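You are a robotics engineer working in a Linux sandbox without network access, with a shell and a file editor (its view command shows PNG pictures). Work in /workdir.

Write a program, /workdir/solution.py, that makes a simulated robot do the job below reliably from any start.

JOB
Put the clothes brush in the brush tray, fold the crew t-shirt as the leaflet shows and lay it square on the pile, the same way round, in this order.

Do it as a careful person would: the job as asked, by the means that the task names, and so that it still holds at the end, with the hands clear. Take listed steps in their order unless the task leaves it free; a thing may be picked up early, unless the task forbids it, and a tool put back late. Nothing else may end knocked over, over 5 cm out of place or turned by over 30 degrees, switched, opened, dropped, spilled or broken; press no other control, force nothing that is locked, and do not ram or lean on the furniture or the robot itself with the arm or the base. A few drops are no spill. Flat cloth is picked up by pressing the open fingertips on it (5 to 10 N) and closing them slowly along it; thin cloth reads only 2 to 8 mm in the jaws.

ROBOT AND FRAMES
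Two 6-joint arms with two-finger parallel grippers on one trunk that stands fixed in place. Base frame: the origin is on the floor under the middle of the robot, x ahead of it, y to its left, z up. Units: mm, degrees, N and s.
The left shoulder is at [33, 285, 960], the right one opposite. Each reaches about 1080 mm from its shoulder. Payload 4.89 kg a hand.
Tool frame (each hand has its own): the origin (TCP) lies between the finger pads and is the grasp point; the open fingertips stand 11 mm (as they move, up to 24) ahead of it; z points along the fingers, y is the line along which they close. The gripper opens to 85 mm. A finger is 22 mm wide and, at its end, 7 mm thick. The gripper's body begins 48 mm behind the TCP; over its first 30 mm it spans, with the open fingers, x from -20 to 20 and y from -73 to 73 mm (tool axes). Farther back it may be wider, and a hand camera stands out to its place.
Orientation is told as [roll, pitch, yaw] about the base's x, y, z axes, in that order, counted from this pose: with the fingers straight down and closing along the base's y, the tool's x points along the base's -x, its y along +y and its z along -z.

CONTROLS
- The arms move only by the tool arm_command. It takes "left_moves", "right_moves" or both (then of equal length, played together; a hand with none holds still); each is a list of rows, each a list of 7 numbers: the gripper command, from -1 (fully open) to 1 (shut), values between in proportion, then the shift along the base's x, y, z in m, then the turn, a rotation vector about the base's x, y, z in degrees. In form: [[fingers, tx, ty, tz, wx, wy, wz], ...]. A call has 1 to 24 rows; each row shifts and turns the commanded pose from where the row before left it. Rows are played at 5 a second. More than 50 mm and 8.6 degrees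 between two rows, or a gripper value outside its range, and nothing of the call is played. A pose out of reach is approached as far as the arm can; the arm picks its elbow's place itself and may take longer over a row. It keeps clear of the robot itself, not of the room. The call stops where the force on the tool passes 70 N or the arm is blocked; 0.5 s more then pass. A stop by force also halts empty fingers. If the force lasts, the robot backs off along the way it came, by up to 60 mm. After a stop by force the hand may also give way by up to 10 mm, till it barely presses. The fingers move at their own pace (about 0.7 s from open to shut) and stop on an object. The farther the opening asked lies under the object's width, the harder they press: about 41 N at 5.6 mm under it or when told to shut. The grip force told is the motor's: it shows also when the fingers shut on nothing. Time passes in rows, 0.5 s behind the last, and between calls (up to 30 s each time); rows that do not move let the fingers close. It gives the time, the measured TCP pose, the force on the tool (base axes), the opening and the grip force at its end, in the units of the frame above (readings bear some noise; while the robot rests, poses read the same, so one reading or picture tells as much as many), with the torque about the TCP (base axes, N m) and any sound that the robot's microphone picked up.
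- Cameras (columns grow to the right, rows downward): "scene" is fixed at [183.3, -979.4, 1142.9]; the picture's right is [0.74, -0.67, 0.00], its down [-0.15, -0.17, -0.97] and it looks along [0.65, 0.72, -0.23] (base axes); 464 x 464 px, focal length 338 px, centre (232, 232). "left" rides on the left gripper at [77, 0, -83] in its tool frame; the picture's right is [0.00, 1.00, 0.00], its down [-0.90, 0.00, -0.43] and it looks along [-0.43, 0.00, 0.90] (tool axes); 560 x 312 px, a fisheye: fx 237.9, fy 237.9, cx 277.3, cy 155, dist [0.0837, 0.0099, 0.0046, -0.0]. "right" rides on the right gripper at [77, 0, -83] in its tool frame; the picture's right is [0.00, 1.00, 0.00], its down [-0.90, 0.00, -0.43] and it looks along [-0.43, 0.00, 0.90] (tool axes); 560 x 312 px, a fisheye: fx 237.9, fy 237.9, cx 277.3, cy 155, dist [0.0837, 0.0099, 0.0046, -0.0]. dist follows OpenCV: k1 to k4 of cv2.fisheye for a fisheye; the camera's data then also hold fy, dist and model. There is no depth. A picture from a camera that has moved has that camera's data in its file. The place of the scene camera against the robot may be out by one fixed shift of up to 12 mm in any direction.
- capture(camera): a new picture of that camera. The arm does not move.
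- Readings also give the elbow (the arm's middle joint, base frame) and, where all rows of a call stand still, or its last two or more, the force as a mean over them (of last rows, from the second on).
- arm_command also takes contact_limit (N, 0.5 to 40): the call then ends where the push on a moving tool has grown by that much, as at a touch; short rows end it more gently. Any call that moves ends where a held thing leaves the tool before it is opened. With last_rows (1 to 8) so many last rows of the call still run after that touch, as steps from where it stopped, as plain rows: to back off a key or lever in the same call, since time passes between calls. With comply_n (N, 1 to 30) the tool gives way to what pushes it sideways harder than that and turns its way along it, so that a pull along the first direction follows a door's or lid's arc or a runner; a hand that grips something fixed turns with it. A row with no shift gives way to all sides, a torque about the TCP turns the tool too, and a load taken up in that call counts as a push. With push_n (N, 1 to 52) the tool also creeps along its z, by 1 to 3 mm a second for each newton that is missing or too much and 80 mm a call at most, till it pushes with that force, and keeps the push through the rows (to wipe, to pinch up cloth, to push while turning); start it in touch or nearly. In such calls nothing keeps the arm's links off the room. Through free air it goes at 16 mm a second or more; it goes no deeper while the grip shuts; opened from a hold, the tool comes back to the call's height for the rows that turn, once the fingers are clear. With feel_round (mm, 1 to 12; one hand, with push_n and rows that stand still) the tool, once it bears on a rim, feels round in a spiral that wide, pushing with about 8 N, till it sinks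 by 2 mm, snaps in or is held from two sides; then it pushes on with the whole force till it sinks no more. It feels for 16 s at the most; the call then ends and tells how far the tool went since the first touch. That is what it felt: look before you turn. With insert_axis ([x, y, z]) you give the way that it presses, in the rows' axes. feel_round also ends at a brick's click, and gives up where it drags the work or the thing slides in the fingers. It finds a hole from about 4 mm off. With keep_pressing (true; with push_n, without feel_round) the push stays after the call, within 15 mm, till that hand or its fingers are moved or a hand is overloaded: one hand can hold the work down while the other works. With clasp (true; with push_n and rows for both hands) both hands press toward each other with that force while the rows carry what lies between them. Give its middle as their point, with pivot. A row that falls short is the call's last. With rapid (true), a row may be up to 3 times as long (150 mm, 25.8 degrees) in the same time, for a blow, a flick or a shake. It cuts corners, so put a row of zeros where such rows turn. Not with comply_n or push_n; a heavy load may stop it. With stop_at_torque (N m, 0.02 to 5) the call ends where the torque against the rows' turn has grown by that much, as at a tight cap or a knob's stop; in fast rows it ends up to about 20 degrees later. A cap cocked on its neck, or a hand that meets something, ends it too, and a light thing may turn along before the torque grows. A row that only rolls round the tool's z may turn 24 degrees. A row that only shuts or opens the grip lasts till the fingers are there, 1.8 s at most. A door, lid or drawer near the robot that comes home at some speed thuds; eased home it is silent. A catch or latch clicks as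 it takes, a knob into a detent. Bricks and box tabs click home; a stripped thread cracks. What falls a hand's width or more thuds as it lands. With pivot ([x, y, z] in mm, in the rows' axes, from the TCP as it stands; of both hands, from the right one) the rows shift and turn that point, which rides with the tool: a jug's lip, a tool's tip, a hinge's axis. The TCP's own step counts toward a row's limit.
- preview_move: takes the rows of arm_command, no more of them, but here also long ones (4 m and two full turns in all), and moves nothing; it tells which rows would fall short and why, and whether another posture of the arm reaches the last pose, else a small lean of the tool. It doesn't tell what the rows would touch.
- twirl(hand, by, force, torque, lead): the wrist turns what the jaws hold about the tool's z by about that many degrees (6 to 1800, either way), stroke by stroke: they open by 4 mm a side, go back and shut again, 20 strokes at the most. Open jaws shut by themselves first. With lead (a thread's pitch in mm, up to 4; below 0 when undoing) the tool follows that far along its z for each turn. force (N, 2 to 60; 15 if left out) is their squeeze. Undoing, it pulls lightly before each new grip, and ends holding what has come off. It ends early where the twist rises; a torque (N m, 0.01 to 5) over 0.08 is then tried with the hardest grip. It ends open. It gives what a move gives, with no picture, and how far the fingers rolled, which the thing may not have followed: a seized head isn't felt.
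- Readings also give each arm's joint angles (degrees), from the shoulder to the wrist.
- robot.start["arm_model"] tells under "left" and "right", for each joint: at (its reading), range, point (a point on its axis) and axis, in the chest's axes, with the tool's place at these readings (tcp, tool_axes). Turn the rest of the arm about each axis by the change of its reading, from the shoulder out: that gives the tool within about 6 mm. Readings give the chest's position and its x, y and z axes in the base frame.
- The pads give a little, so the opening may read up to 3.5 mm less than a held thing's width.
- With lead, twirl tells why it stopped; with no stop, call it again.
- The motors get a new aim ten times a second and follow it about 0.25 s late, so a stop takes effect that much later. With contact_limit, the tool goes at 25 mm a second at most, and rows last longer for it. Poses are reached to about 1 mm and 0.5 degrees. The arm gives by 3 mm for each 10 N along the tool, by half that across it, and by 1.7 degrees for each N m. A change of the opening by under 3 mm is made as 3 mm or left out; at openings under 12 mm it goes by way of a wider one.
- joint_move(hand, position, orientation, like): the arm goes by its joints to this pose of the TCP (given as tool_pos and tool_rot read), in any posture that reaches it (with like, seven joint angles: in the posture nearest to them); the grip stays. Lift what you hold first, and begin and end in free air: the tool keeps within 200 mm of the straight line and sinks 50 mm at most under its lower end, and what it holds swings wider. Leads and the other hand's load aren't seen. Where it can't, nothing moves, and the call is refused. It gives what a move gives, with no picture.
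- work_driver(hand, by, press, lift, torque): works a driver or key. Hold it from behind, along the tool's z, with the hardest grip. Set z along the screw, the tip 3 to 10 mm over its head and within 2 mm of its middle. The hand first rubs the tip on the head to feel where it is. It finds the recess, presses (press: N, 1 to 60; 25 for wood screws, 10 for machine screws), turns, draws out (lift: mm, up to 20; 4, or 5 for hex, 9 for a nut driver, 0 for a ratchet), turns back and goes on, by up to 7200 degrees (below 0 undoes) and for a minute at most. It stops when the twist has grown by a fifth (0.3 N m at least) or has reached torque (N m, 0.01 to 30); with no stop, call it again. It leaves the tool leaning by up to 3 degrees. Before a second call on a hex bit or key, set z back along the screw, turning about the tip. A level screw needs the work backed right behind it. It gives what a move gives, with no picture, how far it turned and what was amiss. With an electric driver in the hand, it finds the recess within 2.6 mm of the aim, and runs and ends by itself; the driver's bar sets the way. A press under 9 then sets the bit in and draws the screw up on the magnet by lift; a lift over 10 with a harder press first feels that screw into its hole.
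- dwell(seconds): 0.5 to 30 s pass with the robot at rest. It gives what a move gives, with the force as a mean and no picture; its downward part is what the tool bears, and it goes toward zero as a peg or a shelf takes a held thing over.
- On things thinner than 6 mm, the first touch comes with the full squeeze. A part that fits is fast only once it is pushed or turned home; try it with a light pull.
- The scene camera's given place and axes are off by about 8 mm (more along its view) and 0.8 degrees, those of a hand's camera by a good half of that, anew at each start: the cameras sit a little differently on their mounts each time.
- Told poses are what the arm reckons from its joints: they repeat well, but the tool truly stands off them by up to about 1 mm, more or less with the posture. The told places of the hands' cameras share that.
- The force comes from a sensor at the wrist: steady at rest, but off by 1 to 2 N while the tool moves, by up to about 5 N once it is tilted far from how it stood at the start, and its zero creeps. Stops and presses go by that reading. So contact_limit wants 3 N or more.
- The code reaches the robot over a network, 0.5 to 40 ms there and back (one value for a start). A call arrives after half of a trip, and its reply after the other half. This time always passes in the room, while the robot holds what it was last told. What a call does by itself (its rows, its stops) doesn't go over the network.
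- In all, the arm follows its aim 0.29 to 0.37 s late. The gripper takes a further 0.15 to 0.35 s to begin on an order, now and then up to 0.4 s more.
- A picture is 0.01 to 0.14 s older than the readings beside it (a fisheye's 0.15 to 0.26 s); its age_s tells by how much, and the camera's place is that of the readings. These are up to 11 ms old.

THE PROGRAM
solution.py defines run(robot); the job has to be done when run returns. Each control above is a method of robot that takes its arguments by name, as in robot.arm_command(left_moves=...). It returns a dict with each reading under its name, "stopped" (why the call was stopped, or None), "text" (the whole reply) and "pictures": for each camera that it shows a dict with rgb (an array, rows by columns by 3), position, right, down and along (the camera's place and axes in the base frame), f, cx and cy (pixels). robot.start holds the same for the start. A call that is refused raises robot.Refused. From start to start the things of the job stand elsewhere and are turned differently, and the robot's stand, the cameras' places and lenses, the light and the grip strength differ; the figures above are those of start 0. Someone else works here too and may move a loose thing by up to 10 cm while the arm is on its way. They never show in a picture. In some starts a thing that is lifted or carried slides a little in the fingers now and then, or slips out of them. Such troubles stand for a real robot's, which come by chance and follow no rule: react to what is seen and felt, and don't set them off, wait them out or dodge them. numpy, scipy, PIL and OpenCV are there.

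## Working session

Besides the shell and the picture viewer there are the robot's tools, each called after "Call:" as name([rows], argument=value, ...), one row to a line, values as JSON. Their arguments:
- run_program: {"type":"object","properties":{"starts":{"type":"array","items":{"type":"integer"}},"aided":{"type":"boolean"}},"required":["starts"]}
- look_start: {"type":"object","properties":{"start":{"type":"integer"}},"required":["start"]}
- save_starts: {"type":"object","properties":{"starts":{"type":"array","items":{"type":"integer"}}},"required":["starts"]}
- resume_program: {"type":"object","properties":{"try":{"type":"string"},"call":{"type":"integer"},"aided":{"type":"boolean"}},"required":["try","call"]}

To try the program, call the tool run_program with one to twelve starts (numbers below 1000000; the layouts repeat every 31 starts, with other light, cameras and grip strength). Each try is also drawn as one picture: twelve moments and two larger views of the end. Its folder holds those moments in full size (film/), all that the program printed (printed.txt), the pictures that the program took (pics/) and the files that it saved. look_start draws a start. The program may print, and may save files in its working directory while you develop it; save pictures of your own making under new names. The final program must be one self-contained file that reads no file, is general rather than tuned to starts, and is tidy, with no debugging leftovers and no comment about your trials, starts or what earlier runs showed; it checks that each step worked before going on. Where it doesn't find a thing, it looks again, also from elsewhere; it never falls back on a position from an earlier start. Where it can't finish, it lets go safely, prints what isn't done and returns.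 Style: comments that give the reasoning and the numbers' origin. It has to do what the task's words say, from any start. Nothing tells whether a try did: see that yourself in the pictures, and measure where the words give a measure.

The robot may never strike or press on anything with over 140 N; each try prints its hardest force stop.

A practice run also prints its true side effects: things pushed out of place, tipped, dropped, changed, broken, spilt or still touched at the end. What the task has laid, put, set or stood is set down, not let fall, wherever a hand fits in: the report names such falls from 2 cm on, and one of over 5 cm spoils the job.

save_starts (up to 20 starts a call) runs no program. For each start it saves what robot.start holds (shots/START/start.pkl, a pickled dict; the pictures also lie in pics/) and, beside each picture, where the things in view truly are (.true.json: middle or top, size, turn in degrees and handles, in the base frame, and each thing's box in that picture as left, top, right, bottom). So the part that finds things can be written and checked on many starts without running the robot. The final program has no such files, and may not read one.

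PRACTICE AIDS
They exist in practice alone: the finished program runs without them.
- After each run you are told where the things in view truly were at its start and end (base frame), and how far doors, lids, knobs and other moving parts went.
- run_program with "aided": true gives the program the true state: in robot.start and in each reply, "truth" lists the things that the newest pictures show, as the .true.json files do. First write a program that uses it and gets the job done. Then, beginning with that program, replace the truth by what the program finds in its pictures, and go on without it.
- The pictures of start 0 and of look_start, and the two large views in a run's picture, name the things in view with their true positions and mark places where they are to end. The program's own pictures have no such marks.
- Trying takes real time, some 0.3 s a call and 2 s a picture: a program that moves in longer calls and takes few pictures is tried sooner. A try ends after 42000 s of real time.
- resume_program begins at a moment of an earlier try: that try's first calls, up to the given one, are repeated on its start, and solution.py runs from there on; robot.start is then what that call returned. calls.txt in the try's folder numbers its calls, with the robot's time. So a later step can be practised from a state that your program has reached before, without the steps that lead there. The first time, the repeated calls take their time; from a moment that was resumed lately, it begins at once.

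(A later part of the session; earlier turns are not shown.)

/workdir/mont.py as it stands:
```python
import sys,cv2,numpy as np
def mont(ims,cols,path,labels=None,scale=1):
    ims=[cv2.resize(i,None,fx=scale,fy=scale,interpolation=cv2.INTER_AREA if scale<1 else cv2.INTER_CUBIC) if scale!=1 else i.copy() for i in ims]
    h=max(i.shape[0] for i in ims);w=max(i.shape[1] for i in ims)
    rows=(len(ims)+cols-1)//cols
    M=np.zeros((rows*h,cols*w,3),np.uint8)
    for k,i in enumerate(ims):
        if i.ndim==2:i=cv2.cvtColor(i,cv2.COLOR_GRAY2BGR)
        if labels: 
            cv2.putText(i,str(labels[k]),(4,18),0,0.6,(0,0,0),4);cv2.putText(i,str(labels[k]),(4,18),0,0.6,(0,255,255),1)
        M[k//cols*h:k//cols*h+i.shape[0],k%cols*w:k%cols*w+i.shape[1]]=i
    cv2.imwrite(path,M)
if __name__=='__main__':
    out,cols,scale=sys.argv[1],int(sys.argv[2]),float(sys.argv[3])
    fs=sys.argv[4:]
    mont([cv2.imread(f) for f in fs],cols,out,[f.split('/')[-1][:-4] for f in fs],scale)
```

```bash
cd /workdir; cat f/a_core.py; cat fv.py; cat ev.py
```

```text
"""Put the clothes brush in its tray, fold the t-shirt as the leaflet shows and lay it on the pile.

The shirt lies heaped, face up, with its hem thrown over its chest. It is taken by a cuff and a hem
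corner, hung in front of the table and drawn back over the edge, which leaves it face down with the
collar to the left. The sides are folded in, then the hem. The packet is lifted by its crease,
turned, and laid on the pile with its collar on top and at the same end as the others'.

The spread shirt needs the tray's place, and the left hand does not reach the pile where it stands,
so both are slid aside for a while and slid back at the end.

Things are found in the hand cameras' pictures. Units are mm, degrees and N in the base frame;
"far" and "near" are told from the robot.
"""
import copy
import math
from contextlib import suppress
from dataclasses import astuple, dataclass, replace

import cv2
import numpy as np
from scipy.optimize import least_squares
from scipy.spatial.transform import Rotation

HANDS = ('left', 'right')

# Measured sizes of the workplace and its things.
TABLE = 740.0  # height of the table's top
BRUSH_SIZE, BRUSH_HEIGHT = (130.0, 42.0), 33.0
TRAY_SIZE, TRAY_HEIGHT = (180.0, 95.0), 22.0
PILE_WIDTH, PILE_LENGTH, PILE_TOP = 286.0, 372.0, TABLE + 39

# From the leaflet: the folded shirt's size, and how far it may be off in size or place.
FOLDED_WIDTH, FOLDED_LENGTH, TOLERANCE = 290.0, 360.0, 25.0


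class GiveUp(Exception):
    """A step cannot be finished."""


class Slipped(GiveUp):
    """A hand has lost what it held."""


def vec(*values):
    return np.array(values, float)


UP = vec(0, 0, 1)


def heading(degrees):
    return vec(math.cos(math.radians(degrees)), math.sin(math.radians(degrees)))


def bearing(direction):
    return math.degrees(math.atan2(direction[1], direction[0]))


def distance(a, b):
    return np.linalg.norm(a - b, axis=-1)


def at(xy, z):
    """The point or points xy at the height z."""
    xy = np.asarray(xy, float)[..., :2]
    return np.concatenate([xy, np.broadcast_to(z, xy.shape[:-1])[..., None]], -1)


def mirrored(point, a, b):
    """Where a fold along the line from a to b takes the point."""
    along = (b - a) / distance(a, b)
    return 2 * (a + along * ((point - a) @ along)) - point


# ------------------------------------------------------------------ the shirt's shapes

@dataclass
class Frame:
    """Places on a shirt: u across it, v down from the line through the collar's two points.

    The angle is the bearing from hem to collar. While the shirt is folded, with its collar to the
    left, u grows toward its far side.
    """
    x: float
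    y: float
    angle: float

    @staticmethod
    def about(place, point, angle):
        """The frame at this angle whose point (u, v) lies at place."""
        return Frame(*place[:2] - Frame(0, 0, angle)(*point), angle)

    @property
    def pose(self):
        return self.x, self.y, self.angle

    @property
    def up(self):
        return heading(self.angle)

    @property
    def across(self):
        return heading(self.angle - 90)

    def __call__(self, u, v):
        return vec(self.x, self.y) + np.multiply.outer(u, self.across) - np.multiply.outer(v, self.up)

    def of(self, xy):
        offset = np.asarray(xy)[..., :2] - (self.x, self.y)
        return vec(offset @ self.across, -offset @ self.up)

    def moved(self, x, y, angle):
        return replace(self, x=x, y=y, angle=angle)


# The flat shirt's pattern as (u, v), measured on it; the other half is its mirror image.
LENGTH, HALF_WIDTH = 680.0, 248.0
NECKLINE = [(0, 21), (35, 18), (60, 11), (78, 0), (92, 15)]
SHOULDER, CUFF_TOP, CUFF_LOW, ARMPIT = (207, 62), (365, 148), (297, 272), (HALF_WIDTH, 255)
TOP_EDGE = [*NECKLINE, (145, 37), SHOULDER, CUFF_TOP]
MIDDLE = (0, 190)  # of a shirt on the pile


def top_edge(u):
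    return float(np.interp(abs(u), *zip(*TOP_EDGE)))


def shoulders(far, near):
    """The shirt's top edge from u = far to u = near."""
    return [(far, top_edge(far)), *NECKLINE[:0:-1], *[(-u, v) for u, v in NECKLINE], (near, top_edge(near))]


# Each shape below is a stage of the work. Its corners go round it anticlockwise, and its fields
# are what is measured in pictures: mostly the u of a side at its top and its lower end.

@dataclass
class Neck(Frame):
    """The collar and one shoulder, as they show at the heap's rim."""
    droop: float

    def corners(self):
        return [NECKLINE[3], NECKLINE[1], *[(-u, v) for u, v in NECKLINE], (-SHOULDER[0], SHOULDER[1] + self.droop)]


@dataclass
class Unfolded(Frame):
    """The shirt's hem, far side and shoulders; the near side still hangs over the table's edge."""
    far_top: float
    far_end: float
    length: float

    def corners(self):
        return [(-HALF_WIDTH, self.length), (self.far_end, self.length), (self.far_top, ARMPIT[1]),
                *shoulders(SHOULDER[0], -SHOULDER[0])]


@dataclass
class HalfFolded(Frame):
    """The far side is folded in. The near sleeve lies off the pattern by cuff_out and cuff_down."""
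    far_top: float
    far_end: float
    near_end: float
    length: float
    cuff_out: float
    cuff_down: float

    def cuff(self, corner):
        return -corner[0] - self.cuff_out, corner[1] + self.cuff_down

    def corners(self):
        return [(self.far_end, self.length), *shoulders(self.far_top, -SHOULDER[0]), self.cuff(CUFF_TOP),
                self.cuff(CUFF_LOW), (-ARMPIT[0], ARMPIT[1]), (self.near_end, self.length), (self.far_end, self.length)]


@dataclass
class Folded(Frame):
    """Both sides are folded in. The lower end is the hem or, once that is folded up, the crease."""
    far_top: float
    far_end: float
    near_top: float
    near_end: float
    far_length: float
    near_length: float

    @property
    def widths(self):
        return vec(self.far_top - self.near_top, self.far_end - self.near_end)

    @property
    def length(self):
        return (self.far_length + self.near_length) / 2

    def corners(self):
        return [(self.far_end, self.far_length), *shoulders(self.far_top, self.near_top),
                (self.near_end, self.near_length), (self.far_end, self.far_length)]


@dataclass
class CollarEnd(Frame):
    """What shows of the folded sides while the hem is held up."""
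    far_top: float
    near_top: float

    def corners(self):
        return [(self.far_top, 110), *shoulders(self.far_top, self.near_top), (self.near_top, 110)]


def outline(shape):
    return shape(*np.transpose(shape.corners()))


def over(pile, xy, margin):
    """Whether xy lies on the pile or within margin of it."""
    u, v = pile.of(xy)
    return (np.abs(u) < PILE_WIDTH / 2 + margin) & (np.abs(v - PILE_LENGTH / 2 + 5) < PILE_LENGTH / 2 + margin)


# ------------------------------------------------------------------ pictures

class Picture:
    """A hand camera's picture with a colour score: 0 on the blue table, 1 on the orange cloth."""

    def __init__(self, data):
        self.data = data
        self.axes = np.transpose([data['right'], data['down'], data['along']])
        self.eye = vec(*data['position'])
        self.rgb = cv2.GaussianBlur(data['rgb'].astype(np.float32), (0, 0), 0.6)
        red, green, blue = np.moveaxis(self.rgb, -1, 0)
        # A ratio of colours is the same in light and shade. Its two ends are taken from the picture
        # itself, so the colour cast drops out; the usual values stand in for one that doesn't show.
        warmth = (red - blue) / (red + blue + 6)
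        lit = self.rgb.max(-1) > 50
        cold = warmth[lit & (warmth < -0.07)]
        warm = warmth[lit & (warmth > 0.35) & (green < 0.75 * red)]
        table = np.median(cold) if cold.size > 500 else -0.22
        cloth = np.median(warm) if warm.size > 500 else 0.58
        self.score = ((warmth - table) / (cloth - table)).astype(np.float32)

    def remounted(self, mount):
        """The same picture from a camera turned (3 angles) and shifted (3 lengths) in its own axes."""
        other = copy.copy(self)
        other.axes = self.axes @ Rotation.from_rotvec(mount[:3], degrees=True).as_matrix()
        other.eye = self.eye + self.axes @ mount[3:]
        return other

    def pixel(self, points):
        """Column and row of points in the base frame, by OpenCV's fisheye model."""
        data = self.data
        x, y, z = np.moveaxis((np.asarray(points, float) - self.eye) @ self.axes, -1, 0)
        radius = np.maximum(np.hypot(x, y), 1e-9)
        angle = np.arctan2(radius, z)
        scale = angle * np.polyval([*data['dist'][::-1], 1], angle ** 2) / radius
        return np.stack([data['cx'] + data['f'] * x * scale, data['cy'] + data['fy'] * y * scale], -1)

    def sample(self, image, points):
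        """The image's values at a 2-D array of points; NaN outside the picture."""
        pixels = self.pixel(points).astype(np.float32)
        return cv2.remap(image, pixels[..., 0], pixels[..., 1], cv2.INTER_LINEAR,
                         borderMode=cv2.BORDER_CONSTANT, borderValue=[math.nan] * 3)

    def shading(self, points):
        """Brightness of the cloth at the points, as a logarithm so that exposure drops out."""
        return self.sample(np.log(self.rgb[..., 0] + 20), points)


def edge_offsets(picture, points, normals, z, span):
    """How far along each normal, within span, cloth gives way to bare table (NaN where it doesn't)."""
    steps = np.arange(-span - 9, span + 10, 1.0)
    score = picture.sample(picture.score, at(points[:, None] + steps[:, None] * normals[:, None], z))
    # An edge counts only with clear cloth 9 mm before it and clear table 9 mm behind it,
    # which rules out the fingers, the tray and the floor.
    before, inner, outer, after = score[:, :-19], score[:, 9:-10], score[:, 10:-9], score[:, 19:]
    hit = (before > 0.7) & (inner >= 0.5) & (outer < 0.5) & (after < 0.2)
    offsets = np.where(hit, steps[9:-10] + (inner - 0.5) / np.maximum(inner - outer, 1e-6), np.inf)
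    nearest = offsets[np.arange(len(points)), np.abs(offsets).argmin(1)]
    return np.where(np.isfinite(nearest), nearest, np.nan)


def along_outline(shape, counts):
    """Points on the shape's sides, so many on each, and their outward normals."""
    corners, points, normals = outline(shape), [], []
    for a, b, count in zip(corners, corners[1:], counts):
        along = (b - a) / distance(a, b)
        points.append(a + (np.arange(count)[:, None] + 0.5) / max(count, 1) * (b - a))
        normals.append(np.tile([along[1], -along[0]], (count, 1)))
    return np.concatenate(points), np.concatenate(normals)


def fit_outline(pictures, guess, doubt, z, spans=(60, 45, 30, 20, 14, 14), within=6, hidden=None):
    """Fit a shape to the cloth's edges, which are looked for within ever smaller spans.

    doubt tells how far each field of the guess may be out. Returns the shape and the share of its
    outline that lies within so many mm of an edge. hidden tells where no edge can show; up to half
    of the outline is excused for that.
    """
    shape, start, doubt = type(guess), vec(*astuple(guess)), vec(*doubt)
    fields = start.copy()
    corners = outline(guess)
    counts = np.ceil(distance(corners[1:], corners[:-1]) / 6).astype(int)
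    for span in spans:
        points, normals = along_outline(shape(*fields), counts)
        slopes = np.stack([((along_outline(shape(*fields + nudge), counts)[0] - points) * normals).sum(1) / 0.1
                           for nudge in np.eye(len(fields)) * 0.1], 1)
        # The nearer camera has the say on each point: it sees finer and looks less from the side.
        offsets = np.stack([edge_offsets(picture, points, normals, z, span) for picture in pictures])
        nearness = np.stack([distance(at(points, z), picture.eye) ** -4 for picture in pictures])
        nearness = nearness / nearness.max(0) * np.isfinite(offsets)
        offset = np.nansum(offsets * nearness, 0) / np.maximum(nearness.sum(0), 1e-9)
        in_view = ~hidden(points) if hidden else np.full(len(points), True)
        seen = in_view & (nearness.sum(0) > 0)
        # Least squares with Cauchy weights. Neighbours on a wavy edge err together, so a point
        # counts as if it were good to 10 mm only.
        step = np.zeros(len(fields))
        for _ in range(5):
            weights = seen / (1 + ((offset - slopes @ step) / (span / 4)) ** 2) / 10 ** 2
            step = np.linalg.solve(slopes.T @ (slopes * weights[:, None]) + np.diag(doubt ** -2),
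                                   slopes.T @ (weights * offset) + (start - fields) / doubt ** 2)
        fields += step
    matched = seen & (np.abs(offset - slopes @ step) < within)
    return shape(*fields), matched.sum() / max(in_view.sum(), len(points) / 2)
# dev loader for the final program's functions + a run's pictures
import glob,json,re,sys,ast,os
from final import *
np.set_printoptions(precision=1, suppress=True, linewidth=200)
def load(f,mount=None):
    d=json.load(open(f[:-4]+'.json'));d['rgb']=cv2.imread(f)[...,::-1].copy()
    p=Picture(d);p.file=f
    return p if mount is None else p.remounted(mount)
class Run:
    def __init__(s,run,n):
        s.dir=f'/workdir/runs/{run}_start{n}';s.files=[f for f in sorted(glob.glob(s.dir+'/pics/*.png')) if '/000_' not in f]
        s.mount={}
        for h in HANDS:
            t,ti,o=[load(f) for f in [f for f in s.files if h in f][:3]];s.mount[h]=mount_error(o,t,ti)
    def pic(s,f): return load(f,s.mount['left' if 'left' in f else 'right'])
    def eye(s,f): return np.array(json.load(open(f[:-4]+'.json'))['position'])
# ev.py RUN out starts... : laid shirt seen from above, with the pile's outline (green), and its silhouette's measures
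from fv import *
from mont import mont
def ortho(pics,fr,z,u0=-215,u1=215,v0=-70,v1=440,mm=1.15):
    u,v=np.meshgrid(np.arange(u0,u1,mm),np.arange(v0,v1,mm));P=at(fr(u,v),z)
    out=np.zeros(P.shape,np.uint8);best=np.full(u.shape,1e9)
    for p in pics:
        d=np.linalg.norm(P-p.eye,axis=-1)+1e4*~unhidden(p,P);m=d<best
        im=np.nan_to_num(p.sample(p.data['rgb'].astype(np.float32),P));out[m]=np.clip(im,0,255)[m];best[m]=d[m]
    return out[...,::-1].copy(),lambda a,b:(int((a-u0)/mm),int((b-v0)/mm))
def pile_views(R):
    """(pile frame, picture before laying, picture after laying, last picture)"""
    hs=[f for f in R.files if 'scene' not in f]
    k=max(i for i,f in enumerate(hs) if 'left' in f and R.eye(f)[2]<900)   # the crease's rim picture
    view=lambda f:'right' in f and abs(R.eye(f)[2]-1229)<20
    before=[f for f in hs[:k] if view(f)][-1];after=[f for f in hs[k:] if view(f)]
    P=R.pic(before);e=P.eye
    pile=fit_pile([P],find_pile([P]) or Frame.about(e[:2],(0,250),5))
    return pile,before,after[0],after[-1]
if __name__=='__main__':
    run,out=sys.argv[1:3];ims=[]
    for s in sys.argv[3:]:
        R=Run(run,s);pile,b,a,l=pile_views(R);P=R.pic(a)
        im,px=ortho([P],pile,790);cv2.rectangle(im,px(-143,-5),px(143,367),(0,255,0),1);ims.append(im)
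        vs=np.arange(50,350,10.);us=np.arange(-120,121,10.);z=PILE_TOP+6;n=len(vs)
        L=-143-edge_offsets(P,pile(-143+0*vs,vs),np.tile(-pile.across,(n,1)),z,50);Rr=143+edge_offsets(P,pile(143+0*vs,vs),np.tile(pile.across,(n,1)),z,50)
        print(s,'left',np.nanmin(L).round(),'right',np.nanmax(Rr).round(),'L',L[::4].round(),'R',Rr[::4].round())
    mont(ims,4,out,sys.argv[3:])
```

```bash
cd /workdir; cat f/b_find.py
```

```text
# ------------------------------------------------------------------ finding things

# Pictures are laid onto a level grid that covers all the table within the arms' reach.
CELL = 2.0
GRID = np.stack(np.meshgrid(np.arange(500, 1400, CELL), np.arange(-950, 950, CELL), indexing='ij'), -1)

# Where the hand's own fingers and body show in its camera's picture, in pixels.
FINGERS = [[(135, 178), (215, 178), (215, 312), (0, 312)], [(345, 178), (425, 178), (560, 312), (345, 312)],
           [(0, 292), (560, 292), (560, 312), (0, 312)]]

# Colour scores: the table stays under BARE in light and shade; the grey tray lies just over it.
BARE = 0.14


def unhidden(picture, points):
    free = np.ones(picture.score.shape, np.float32)
    for corners in FINGERS:
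        cv2.fillPoly(free, [np.int32(corners)], 0)
    return picture.sample(free, points) > 0.99


def common_spots(first, second):
    """Details of the cloth as each of two pictures, taken from one place, puts them on the table."""
    z = TABLE + 15
    points = at(GRID, z)
    views, both = [], np.uint8(distance(GRID, first.eye[:2]) < 650)
    for picture in (first, second):
        grey = np.nan_to_num(picture.shading(points))
        detail = cv2.GaussianBlur(grey, (0, 0), 1) - cv2.GaussianBlur(grey, (0, 0), 6)
        views.append(np.uint8(np.clip(128 + 350 * detail, 0, 255)))
        both &= unhidden(picture, points)
    cloth = cv2.dilate(np.uint8(first.sample(first.score, points) > 0.8), np.ones((9, 9)))
    here = cv2.goodFeaturesToTrack(views[0], 150, 0.02, 6, mask=cv2.erode(both, np.ones((27, 27))) & cloth, blockSize=9)
    if here is None or len(here) < 10:
        return np.zeros((2, 0, 3))
    there, found, _ = cv2.calcOpticalFlowPyrLK(*views, here, None, winSize=(23, 23), maxLevel=2)
    return [at(GRID[0, 0] + CELL * cells[found[:, 0] > 0, 0, ::-1], z) for cells in (here, there)]


def mount_error(first, *others):
    """How a hand camera sits off its told place, from pictures taken with it turned about that place.

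    With the right mount, all pictures put a detail at the same spot, and the middle of the jaws
    shows halfway between the two dark fingers.
    """
    pairs = [(other, *common_spots(first, other)) for other in others]
    # Rows 222 to 240 cross the finger pads, and these alone are dark in all of the pictures.
    light = np.max([picture.rgb for picture in (first, *others)], 0).max(-1)[222:240].mean(0)
    dark = np.flatnonzero(light < 0.6 * np.percentile(light[225:330], 20))
    jaw_column = (dark[dark < 277].max(initial=0) + dark[dark > 277].min(initial=554)) / 2
    jaw_middle = first.eye + first.axes @ vec(0, 41, 117)

    def landing(picture, spots, mount):
        eye = picture.eye + picture.axes @ mount[3:]
        rays = (spots - picture.eye) @ Rotation.from_rotvec(picture.axes @ mount[:3], degrees=True).as_matrix().T
        return (eye + rays * (spots[:, 2:] - eye[2]) / rays[:, 2:])[:, :2]

    def misses(mount):
        """Each miss over its expected size: 3 mm, 0.7 pixels, and the mount's stated play."""
        apart = np.concatenate([landing(first, here, mount) - landing(other, there, mount)
                                for other, here, there in pairs]).ravel() / 3
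        off_middle = first.remounted(mount).pixel(jaw_middle)[0] - jaw_column
        return [*apart / np.sqrt(1 + apart ** 2), off_middle / 0.7, *mount / np.repeat([0.35, 4.0], 3)]

    return least_squares(misses, np.zeros(6)).x


def plan_view(pictures, z):
    """Colour score and colour on the grid at height z, from the nearest camera that sees each cell."""
    points = at(GRID, z)
    nearest = np.full(GRID.shape[:2], np.inf)
    score, rgb = np.full(GRID.shape[:2], np.nan, np.float32), np.zeros(points.shape, np.float32)
    for picture in pictures:
        away = distance(GRID, picture.eye[:2])
        better = unhidden(picture, points) & (away < nearest)
        nearest[better] = away[better]
        score[better] = picture.sample(picture.score, points)[better]
        rgb[better] = picture.sample(picture.rgb, points)[better]
    return score, rgb


def is_cloth(score, rgb):
    """The brush's wood scores almost as high as the cloth, but it is yellower."""
    return (score > 0.65) & (rgb[..., 1] < 0.76 * rgb[..., 0])


def blobs(mask, smallest, opening=3):
    """Rims of the grid's patches of more than smallest mm2, the largest first."""
    mask = cv2.morphologyEx(np.uint8(mask), cv2.MORPH_OPEN, np.ones((opening, opening)))
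    contours = cv2.findContours(mask, cv2.RETR_EXTERNAL, cv2.CHAIN_APPROX_NONE)[0]
    rims = [np.float32(GRID[0, 0] + CELL * contour[:, 0, ::-1]) for contour in contours]
    return sorted((rim for rim in rims if cv2.contourArea(rim) > smallest), key=cv2.contourArea, reverse=True)


class Box:
    """The smallest rectangle round a rim. Its angle is the long side's, within 90 degrees of near_angle."""

    def __init__(self, rim, near_angle=0.0):
        centre, (a, b), angle = cv2.minAreaRect(rim)
        self.centre, self.size = vec(*centre), vec(max(a, b), min(a, b)) + CELL
        self.angle = (angle + (0 if a >= b else 90) - near_angle + 90) % 180 - 90 + near_angle
        self.filled = cv2.contourArea(rim) / max(a * b, 1)

    def like(self, size, tolerance):
        """Whether the patch has this size and fills its box at least as an ellipse would."""
        return self.filled > 0.77 and np.all(np.abs(self.size - size) < tolerance)


def find_table(pictures):
    """The x of the table's near edge and the y of its left end."""
    score, rgb = plan_view(pictures, TABLE)
    top = cv2.morphologyEx(np.uint8((score < BARE) | is_cloth(score, rgb)), cv2.MORPH_OPEN, np.ones((3, 3)))
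    patches = blobs(cv2.morphologyEx(top, cv2.MORPH_CLOSE, np.ones((11, 11))), 5e5, 7)
    if not patches:
        return None
    x, y = patches[0].T
    edge = np.median([x[y == column].min() for column in np.unique(y)])
    left_end = np.median([y[x == row].max() for row in np.unique(x[(x > edge) & (x < edge + 300)])])
    return float(edge - CELL), float(left_end + CELL)


def find_tray(pictures, edge, left_end, near_angle):
    """The tray's box: a pale patch of its size, on the part of the table that the left hand reaches."""
    score, rgb = plan_view(pictures, TABLE + 0.7 * TRAY_HEIGHT)
    pale = (score > BARE + 0.02) & ~is_cloth(score, rgb) & (rgb[..., 2] > 0.45 * np.median(rgb[score < BARE][:, 2]))
    pale &= (GRID[..., 0] > edge + 8) & (GRID[..., 1] < left_end - 14)
    for rim in blobs(cv2.morphologyEx(np.uint8(pale), cv2.MORPH_CLOSE, np.ones((5, 5))), 8000, 7):
        box = Box(rim, near_angle)
        # Along the table's left end its outer wall merges with the floor, so the inner one places it.
        if rim[:, 1].max() > left_end - 20 and abs(box.angle - 180) < 20 and 55 < box.size[1] < TRAY_SIZE[1]:
            box.centre += heading(box.angle - 90) * (TRAY_SIZE[1] + 3 - box.size[1]) / 2
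            box.size[1] = TRAY_SIZE[1]
        # The walls, seen from the side, add about 5 mm.
        if box.like(vec(*TRAY_SIZE) + 5, 22) and box.centre[0] < edge + 450 and box.centre[1] > left_end - 800:
            return box
    return None


def find_brush(pictures, edge):
    """The middle of the brush's top and the bearing of its length.

    Its wooden back is looked for first, at several colour levels; failing that, wood and black
    bristles together. The surest find wins, and of those the one seen most steeply.
    """
    z = PILE_TOP + BRUSH_HEIGHT
    found = []
    for picture in pictures:
        score, rgb = plan_view([picture], z)
        red, green, blue = np.moveaxis(rgb, -1, 0)
        steep = distance(GRID, picture.eye[:2]) < 1.15 * (picture.eye[2] - z)
        black = rgb.max(-1) < 0.5 * np.median(blue[score < BARE])
        wood = (green > 0.76 * red) & (green < red) & (red > 90)
        # Each look is a mask, its opening in cells, the size's tolerance, and a penalty in mm.
        looks = [(wood & (score > level), 5, 12, penalty) for level, penalty in ((0.46, 0), (0.41, 10), (0.36, 20))]
        looks += [((green > hue * red) & (score > np.where(black, 0.11, level)), 9, 17, 1000)
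                  for hue, level in ((0.7, 0.26), (0.76, 0.36))]
        for mask, opening, tolerance, penalty in looks:
            for box in map(Box, blobs(mask & steep, 1500, opening)):
                # Its length in the picture gives its height to 9 % of the way from the camera.
                ray, shrink = at(box.centre, z) - picture.eye, BRUSH_SIZE[0] / box.size[0]
                height = picture.eye[2] + ray[2] * shrink
                if box.like(vec(*BRUSH_SIZE) / shrink, tolerance) and 40 - 5 * tolerance < height - TABLE < 140:
                    # So it lies on the table or on the pile, unless it is clearly higher.
                    level = min(TABLE + BRUSH_HEIGHT + 2, z, key=lambda level: abs(level - height))
                    height = level if height < level - 0.09 * ray[2] else height
                    top = picture.eye + ray * (height - picture.eye[2]) / ray[2]
                    if top[0] > edge + 15:
                        found.append((np.hypot(*ray[:2]) + penalty, top, box.angle))
    return min(found, key=lambda item: item[0])[1:] if found else None


def fit_pile(pictures, guess):
    """The pile's frame near the guess. Its edges are rounded: they show 8 mm under its top and 3 mm in."""
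    sizes = np.repeat([PILE_WIDTH / 2 - 3, 3 - PILE_WIDTH / 2, PILE_LENGTH - 7], 2)
    pile, share = fit_outline(pictures, Folded(*guess.pose, *sizes), (30, 30, 6, 4, 4, 4, 4, 6, 6),
                              PILE_TOP - 8, spans=(45, 30, 20, 14, 14), within=8)
    return Frame(*pile.pose) if share > 0.55 else None


def find_pile(pictures):
    """The pile's frame. Its collars must point away from the robot for the fit to hold."""
    for box in map(Box, blobs(is_cloth(*plan_view(pictures, PILE_TOP - 8)), 6e4, 5)):
        if box.like((PILE_LENGTH + 10, PILE_WIDTH + 10), 45):
            return fit_pile(pictures, Frame(*box.centre + heading(box.angle) * PILE_LENGTH / 2, box.angle))
    return None


def find_heap(pictures, pile):
    """The rim of the largest patch of cloth beside the pile."""
    heaps = blobs(is_cloth(*plan_view(pictures, TABLE + 4)) & ~over(pile, GRID, 45), 4e4)
    return heaps[0] if heaps else None


def find_neck(picture, pile):
    """The collar on the heap's rim: one of its points is tried at every place of the rim."""
    heap = find_heap([picture], pile)
    if heap is None:
        return None
    score = np.clip(np.nan_to_num(plan_view([picture], TABLE + 4)[0], nan=0.5), 0, 1)
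    best, guess = -1, None
    for angle in range(-60, 61, 4):
        neck = Neck(0, 0, angle, droop=10)
        points, normals = along_outline(neck, [4, 4, 4, 4, 4, 4, 3])
        origins = heap - neck(-NECKLINE[3][0], 0)
        cells = [np.float32((origins[:, None] + points + side * normals - GRID[0, 0]) / CELL) for side in (-5, 5)]
        inside, outside = [cv2.remap(score, each[..., 1], each[..., 0], cv2.INTER_LINEAR).mean(1) for each in cells]
        match = inside - outside
        if match.max() > best:
            best, guess = match.max(), neck.moved(*origins[match.argmax()], angle)
    neck, share = fit_outline([picture], guess, (15, 15, 5, 15), TABLE + 4, spans=(14, 14, 10), within=3)
    return neck if share > 0.85 else None


def chest(picture, frame, z, margin=0):
    """The print on a folded shirt's chest, laid out in the shirt's own frame, without the slow shading."""
    u, v = np.meshgrid(np.arange(-90 - margin, 91 + margin, CELL), np.arange(90 - margin, 301 + margin, CELL))
    light = picture.shading(at(frame(u, v), z))
    light = np.nan_to_num(light, nan=np.nanmedian(light))
    return cv2.GaussianBlur(light, (0, 0), 0.8) - cv2.GaussianBlur(light, (0, 0), 9)


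def find_chest(picture, pattern, guess, z, margin=60):
    """The frame, within margin of the guess, of a folded shirt that lies print up."""
    best, found = -1, guess
    for spins in (np.arange(-18, 19, 3), np.arange(-2, 2.1, 0.5)):
        for frame in [Frame.about(found(*MIDDLE), MIDDLE, found.angle + spin) for spin in spins]:
            matches = cv2.matchTemplate(chest(picture, frame, z, margin), pattern, cv2.TM_CCOEFF_NORMED)
            _, match, _, cell = cv2.minMaxLoc(matches)
            if match > best:
                best, found = match, Frame(*frame(*vec(*cell) * CELL - margin), frame.angle)
    return found if best > 0.5 else None
```

```bash
cd /workdir; cat f/c_arms.py
```

```text
# ------------------------------------------------------------------ the arms

# A hand's pose is (tip, turn): the point between the shut fingertips, and the tool's axes as columns.
TIP = 23.0  # how far that point lies ahead of the TCP
DOWN = np.diag([-1.0, 1.0, -1.0])  # the tool's axes at zero roll, pitch and yaw
CAMERA = vec(77, 0, -83)  # a hand camera's place in its tool frame
OPEN = 85.0
EMPTY = 0.8  # empty jaws read 0.4 mm at most, and cloth over 1 mm

# From the arm model: where each arm's first two axes cross, and how far from there the elbow's
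# two links carry the wrist while they are still a little bent.
BASE = {'left': vec(60, 420, 960), 'right': vec(60, -420, 960)}
REACH = 800.0


def swung(turn, tilt, toward):
    """The turn, with the fingertips swung by tilt toward a bearing."""
    return Rotation.from_rotvec(at(heading(toward - 90), 0.0) * tilt, degrees=True).as_matrix() @ turn


def tool(yaw=0.0, tilt=0.0, toward=0.0):
    """The turn with the fingers down and closing along y, turned by yaw and then swung."""
    return swung(Rotation.from_euler('z', yaw, degrees=True).as_matrix() @ DOWN, tilt, toward)


def stretch(hand, tip, turn):
    """How far the elbow's two links must reach for a pose. The wrist's links are 134, 100 and 242 mm."""
    wrist = np.asarray(tip, float) - (TIP + 242) * turn[:, 2] - BASE[hand]
    offset = math.degrees(math.asin(134 / max(np.hypot(*wrist[:2]), 135)))
    normal = at(heading(bearing(wrist) + (offset if hand == 'left' else -offset) + 90), 0.0)
    link = np.cross(turn[:, 2], normal)
    return np.linalg.norm(wrist - normal * (wrist @ normal) - 100 * link / np.linalg.norm(link))


def first_in_reach(hand, tip, turns, reach):
    """The first of the turns with which the hand reaches tip; failing that, the one that comes nearest."""
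    return min(turns, key=lambda turn: max(stretch(hand, tip, turn), reach))


def outward(hand, tip):
    """The bearing of the arm's plane, which the wrist's offset sets about 8 degrees beside the tip."""
    return bearing(tip[:2] - BASE[hand][:2]) + (8 if hand == 'left' else -8)


def leaning(hand, tip, yaw, toward=None, least=0):
    """The most upright turn that reaches tip. Fingers that point away from the shoulder reach farther."""
    toward = outward(hand, tip) if toward is None else toward
    return first_in_reach(hand, tip, [tool(yaw, tilt, toward) for tilt in range(least, 62, 2)], REACH - 2)


def pitched(hand, tip, yaw, lean, pitch):
    """The turn with this lean in the plane of the pads, tipped out of it as near to pitch as the reach allows."""
    pitches = sorted(range(-56, 57, 2), key=lambda value: abs(value - pitch))
    return first_in_reach(hand, tip, [swung(tool(yaw, lean, yaw), value, yaw + 90) for value in pitches], REACH)


def eased(hand, tip, turn):
    """The turn, with the fingers swung away from the shoulder if the arm would otherwise fall short."""
    return first_in_reach(hand, tip, [swung(turn, tilt, bearing(tip - BASE[hand])) for tilt in range(26)], REACH + 8)


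def roll(hand, tip, turn):
    """The hand's yaw counted from its arm's direction; the wrist cannot take this past 180 degrees."""
    *_, z, w = Rotation.from_matrix(turn @ DOWN).as_quat()
    return (2 * math.degrees(math.atan2(z, w)) - bearing(tip - BASE[hand]) + 180) % 360 - 180


def eye_at(eye, yaw=0.0, tilt=7.5, aside=0.0):
    """The goal that puts a hand's camera at eye. It then looks 25 degrees and tilt ahead of straight down."""
    turn = swung(tool(yaw, tilt, yaw), aside, yaw + 90)
    return eye - turn @ CAMERA + TIP * turn[:, 2], turn, OPEN


# Clear of the table's things, and each hand out of the other's way.
REST = {'left': (vec(560, 560, 1080), tool(), OPEN), 'right': (vec(560, -620, 1080), tool(), OPEN)}


class Arms:
    """Moves of the hands to poses in the base frame, and their readings."""

    def __init__(self, robot):
        self.robot, self.now = robot, robot.start
        self.aim = {hand: self.measured(hand) for hand in HANDS}
        self.jaw = dict.fromkeys(HANDS, OPEN)
        self.mount = {hand: np.zeros(6) for hand in HANDS}

    def measured(self, hand):
        turn = Rotation.from_euler('xyz', self.now[hand + '_tool_rot'], degrees=True).as_matrix() @ DOWN
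        return vec(*self.now[hand + '_tool_pos']) + TIP * turn[:, 2], turn

    def tip(self, hand):
        return self.aim[hand][0].copy()

    def turn(self, hand):
        return self.aim[hand][1]

    def gap(self, hand):
        return self.now[hand + '_finger_gap']

    def holds(self, hand):
        return self.jaw[hand] == 0 and self.gap(hand) > EMPTY

    def push(self, hand):
        """The upward force on the hand."""
        return self.now[hand + '_ft_force'][2]

    def picture(self, hand):
        return Picture(self.robot.capture(camera=hand)['pictures'][hand]).remounted(self.mount[hand])

    def legs(self, ways, hands, step):
        """The ways with nothing left open, each with the length of its rows.

        Where a wrist has far to turn, a pose is put in halfway so that it goes round the free side.
        """
        legs, aim, jaw = [], dict(self.aim), dict(self.jaw)
        for way in ways:
            goals, halfway, far_round = {}, {}, False
            for hand in hands:
                tip, turn, gap = (*way.get(hand, ()), None, None, None)[:3]
                tip = aim[hand][0] if tip is None else np.asarray(tip, float)
                turn = eased(hand, tip, aim[hand][1] if turn is None else turn)
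                jaw[hand] = jaw[hand] if gap is None else gap
                rolls, middle = (roll(hand, *aim[hand]), roll(hand, tip, turn)), (tip + aim[hand][0]) / 2
                far_round |= np.ptp(rolls) > 140
                goals[hand] = halfway[hand] = tip, turn, jaw[hand]
                if hand in way:
                    yaw = np.mean(rolls) + bearing(middle - BASE[hand])
                    halfway[hand] = middle, leaning(hand, middle, yaw), jaw[hand]
                aim[hand] = tip, turn
            legs += [(poses, way.get('step', step)) for poses in ([halfway, goals] if far_round else [goals])]
        return legs

    def rows(self, legs, hands):
        """Each hand's rows for the legs, and the leg that each row belongs to. A row may turn 8.6 degrees."""
        rows, owners = {hand: [] for hand in hands}, []
        for index, (poses, step) in enumerate(legs):
            count, changes = 1, {}
            for hand, (tip, turn, gap) in poses.items():
                old_tip, old_turn = self.aim[hand]
                shift = tip - old_tip - TIP * (turn[:, 2] - old_turn[:, 2])
                spin = Rotation.from_matrix(turn @ old_turn.T).as_rotvec(degrees=True)
                count = max(count, math.ceil(np.linalg.norm(shift) / step), math.ceil(np.linalg.norm(spin) / 8.4))
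                self.aim[hand], self.jaw[hand], changes[hand] = (tip, turn), gap, vec(*shift / 1000, *spin)
            for hand, change in changes.items():
                rows[hand] += [[1 - 2 * self.jaw[hand] / OPEN, *(change / count).tolist()]] * count
            owners += [index] * count
        return rows, owners

    def command(self, rows, options):
        """Play rows. Returns why they were stopped, or None."""
        try:
            self.now = self.robot.arm_command(**{hand + '_moves': moves for hand, moves in rows.items()}, **options)
        except self.robot.Refused as refusal:
            # A call that is broken off on its way leaves the hands somewhere along it.
            if 'may have moved' not in str(refusal):
                raise
            self.now = {**self.robot.dwell(seconds=0.5), 'stopped': 'broken off'}
        return self.now['stopped']

    def play(self, legs, hands, batch, options):
        """Play the legs, so many rows a call. Returns the legs that are not finished, and why."""
        starts = {hand: tip - TIP * turn[:, 2] for hand, (tip, turn) in self.aim.items()}
        rows, owners = self.rows(legs, hands)
        tracks = {hand: starts[hand] + 1000 * np.cumsum(rows[hand], 0)[:, 1:4] for hand in hands}
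        for part in np.array_split(np.arange(len(owners)), math.ceil(len(owners) / batch)):
            stop = self.command({hand: rows[hand][part[0]:part[-1] + 1] for hand in hands}, options)
            off = np.max([distance(tracks[hand][part], self.now[hand + '_tool_pos']) for hand in hands], 0)
            # The arm gives 3 mm for 10 N, so it has fallen short only if it is off by a good deal more.
            if stop or off[-1] > 9:
                left = legs[owners[part[off.argmin()]]:]
                self.aim.update({hand: self.measured(hand) for hand in hands})
                self.jaw.update({hand: gap for hand, (_, _, gap) in left[0][0].items()})
                return left, stop
        return [], None

    def move(self, *ways, step=45.0, batch=14, **options):
        """Go through the ways in straight lines, step mm a row (a way may bring its own 'step').

        A way maps a hand to (tip, turn, gap); what is None or left out stays as it is. Returns
        whether a contact_limit ended the move. Gives up if it cannot be finished.
        """
        hands = [hand for hand in HANDS if any(hand in way for way in ways)]
        legs = self.legs(ways, hands, step)
        for _ in range(3):
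            legs, stop = self.play(legs, hands, batch, options)
            if not legs:
                return False
            if stop and 'left the tool' in stop:
                # Settling pleats can read like a lost load: the jaws tell, once they have had time to shut.
                self.now = self.robot.dwell(seconds=1.0)
                if any(self.jaw[hand] == 0 and not self.holds(hand) for hand in hands):
                    raise Slipped('a hand lost what it held')
            elif stop and stop != 'broken off':
                if 'contact_limit' in options:
                    return True
                raise GiveUp(stop)
        raise GiveUp('a hand did not get to its place')

    def set_jaws(self, hands, gap):
        self.move({hand: (None, None, gap) for hand in hands})
```

```bash
cd /workdir; sed -n 440,456p f/d_job.py; ls runs | grep 027; ls runs/027_start2018/ runs/027_start2018/pics | grep -v json; cat runs/027_start2018/calls.txt | cut -c1-150 | tail -130
```

```text
            # The shirt may have followed all the way, part of it, or not at all.
            self.measure([shirt.moved(*pose) for pose in np.linspace(goal.pose, shirt.pose, 3)], doubt, z)
            if all(distance(self.shirt(*point), goal(*point)) < 40 for point in points.values()):
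                return
        raise GiveUp('the shirt does not slide')

    def push_away(self):
        """Slide the shirt until its near hem corner and cuff lie on the table, turned no more than that needs."""
        shirt = self.shirt
        points = {'left': (shirt.far_top - 70, 95), 'right': (shirt.far_end - 30, shirt.length - 50)}
        far_corner = shirt.far_end, shirt.length
        for angle in np.arange(86, 70, -0.25):
            goal = Frame.about(vec(self.edge + 30, 0), (shirt.near_end, shirt.length), angle)
            goal.y += shirt(*far_corner)[1] - goal(*far_corner)[1] + 10
            at_full_reach = stretch('left', at(goal(*points['left']), TABLE + 10), tool(6, 36, 6)) > REACH - 2
            if at_full_reach or goal(*shirt.cuff(CUFF_TOP))[0] > self.edge + 24:
                break
027_start2018
027_start2020
027_start2021
027_start2022
027_start2024
027_start2026
027_start2028
027_start2032
027_start2035
027_start2040
027_start2042
027_start2043
runs/027_start2018/:
calls.txt
film
film.png
pics
printed.txt
solution.py

runs/027_start2018/pics:
000_left.png
000_right.png
000_scene.png
002_left.png
003_right.png
006_left.png
007_right.png
009_left.png
010_right.png
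012_left.png
013_right.png
016_left.png
017_right.png
019_left.png
020_right.png
024_right.png
037_left.png
038_right.png
043_left.png
051_left.png
060_left.png
070_left.png
072_left.png
073_right.png
076_right.png
078_left.png
079_right.png
081_left.png
082_right.png
085_left.png
103_right.png
106_right.png
118_left.png
119_right.png
129_left.png
130_right.png
134_right.png
143_left.png
144_right.png
153_left.png
154_right.png
158_left.png
159_right.png
170_left.png
171_right.png
178_left.png
179_right.png
182_right.png
189_right.png
192_left.png
193_right.png
210_right.png
217_right.png
219_left.png
228_left.png
66 93.0 s arm_command
67 93.0 s capture
68 93.1 s capture
69 95.6 s arm_command
70 95.7 s capture
71 96.9 s arm_command
72 97.7 s arm_command
73 98.5 s arm_command
74 100.8 s arm_command
75 101.8 s arm_command
76 105.0 s arm_command
77 108.3 s arm_command
78 110.1 s arm_command
79 112.4 s arm_command
80 114.6 s arm_command
81 117.4 s arm_command
82 120.0 s arm_command
83 123.0 s arm_command
84 123.0 s capture
85 126.0 s arm_command
86 128.0 s arm_command
87 128.0 s capture
88 129.9 s arm_command
89 130.8 s arm_command
90 131.6 s arm_command
91 133.0 s arm_command
92 134.1 s arm_command
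93 137.5 s arm_command
94 139.8 s arm_command
95 142.1 s arm_command
96 144.3 s arm_command
97 144.4 s capture
98 144.4 s capture
99 146.6 s arm_command
100 148.4 s arm_command
101 149.4 s arm_command
102 151.1 s arm_command
103 152.6 s arm_command
104 154.5 s arm_command
105 158.6 s arm_command
106 158.6 s capture
107 158.6 s capture
108 161.0 s arm_command
109 163.0 s arm_command
110 163.0 s capture
111 164.1 s arm_command
112 164.9 s arm_command
113 166.4 s arm_command
114 167.4 s arm_command
115 170.6 s arm_command
116 173.1 s arm_command
117 176.5 s arm_command
118 176.5 s capture
119 176.6 s capture
120 178.5 s arm_command
121 180.2 s arm_command
122 181.3 s arm_command
123 182.1 s arm_command
124 184.3 s arm_command
125 185.3 s arm_command
126 187.9 s arm_command
127 188.0 s capture
128 188.0 s capture
129 191.6 s arm_command
130 194.9 s arm_command
131 194.9 s capture
132 194.9 s capture
133 196.0 s arm_command
134 196.8 s arm_command
135 197.7 s arm_command
136 198.5 s arm_command
137 199.9 s arm_command
138 201.0 s arm_command
139 202.8 s arm_command
140 204.7 s arm_command
141 205.7 s arm_command
142 205.7 s capture
143 205.8 s capture
144 208.5 s arm_command
145 210.5 s arm_command
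146 213.6 s arm_command
147 216.0 s arm_command
148 218.2 s arm_command
149 218.2 s capture
150 218.2 s capture
151 219.9 s arm_command
152 222.5 s arm_command
153 222.5 s capture
154 225.8 s arm_command
155 227.8 s arm_command
156 229.7 s arm_command
157 231.1 s arm_command
158 234.3 s arm_command
159 234.4 s capture
160 237.5 s arm_command
161 240.4 s arm_command
162 240.4 s capture
163 240.5 s capture
164 241.5 s arm_command
165 242.4 s arm_command
166 243.2 s arm_command
167 245.2 s arm_command
168 246.2 s arm_command
169 249.2 s arm_command
170 252.7 s arm_command
171 255.8 s arm_command
172 257.9 s arm_command
173 259.5 s arm_command
174 261.9 s arm_command
175 264.3 s arm_command
176 266.5 s arm_command
177 268.7 s arm_command
178 268.8 s capture
179 272.1 s arm_command
180 274.2 s arm_command
181 276.0 s arm_command
182 277.4 s arm_command
183 280.8 s arm_command
184 280.9 s capture
185 283.2 s arm_command
186 283.2 s capture
187 286.5 s arm_command
188 288.0 s arm_command
189 289.3 s arm_command
190 291.7 s arm_command
191 294.1 s arm_command
192 295.8 s arm_command
193 297.4 s arm_command
194 297.4 s capture
195 300.2 s arm_command
```

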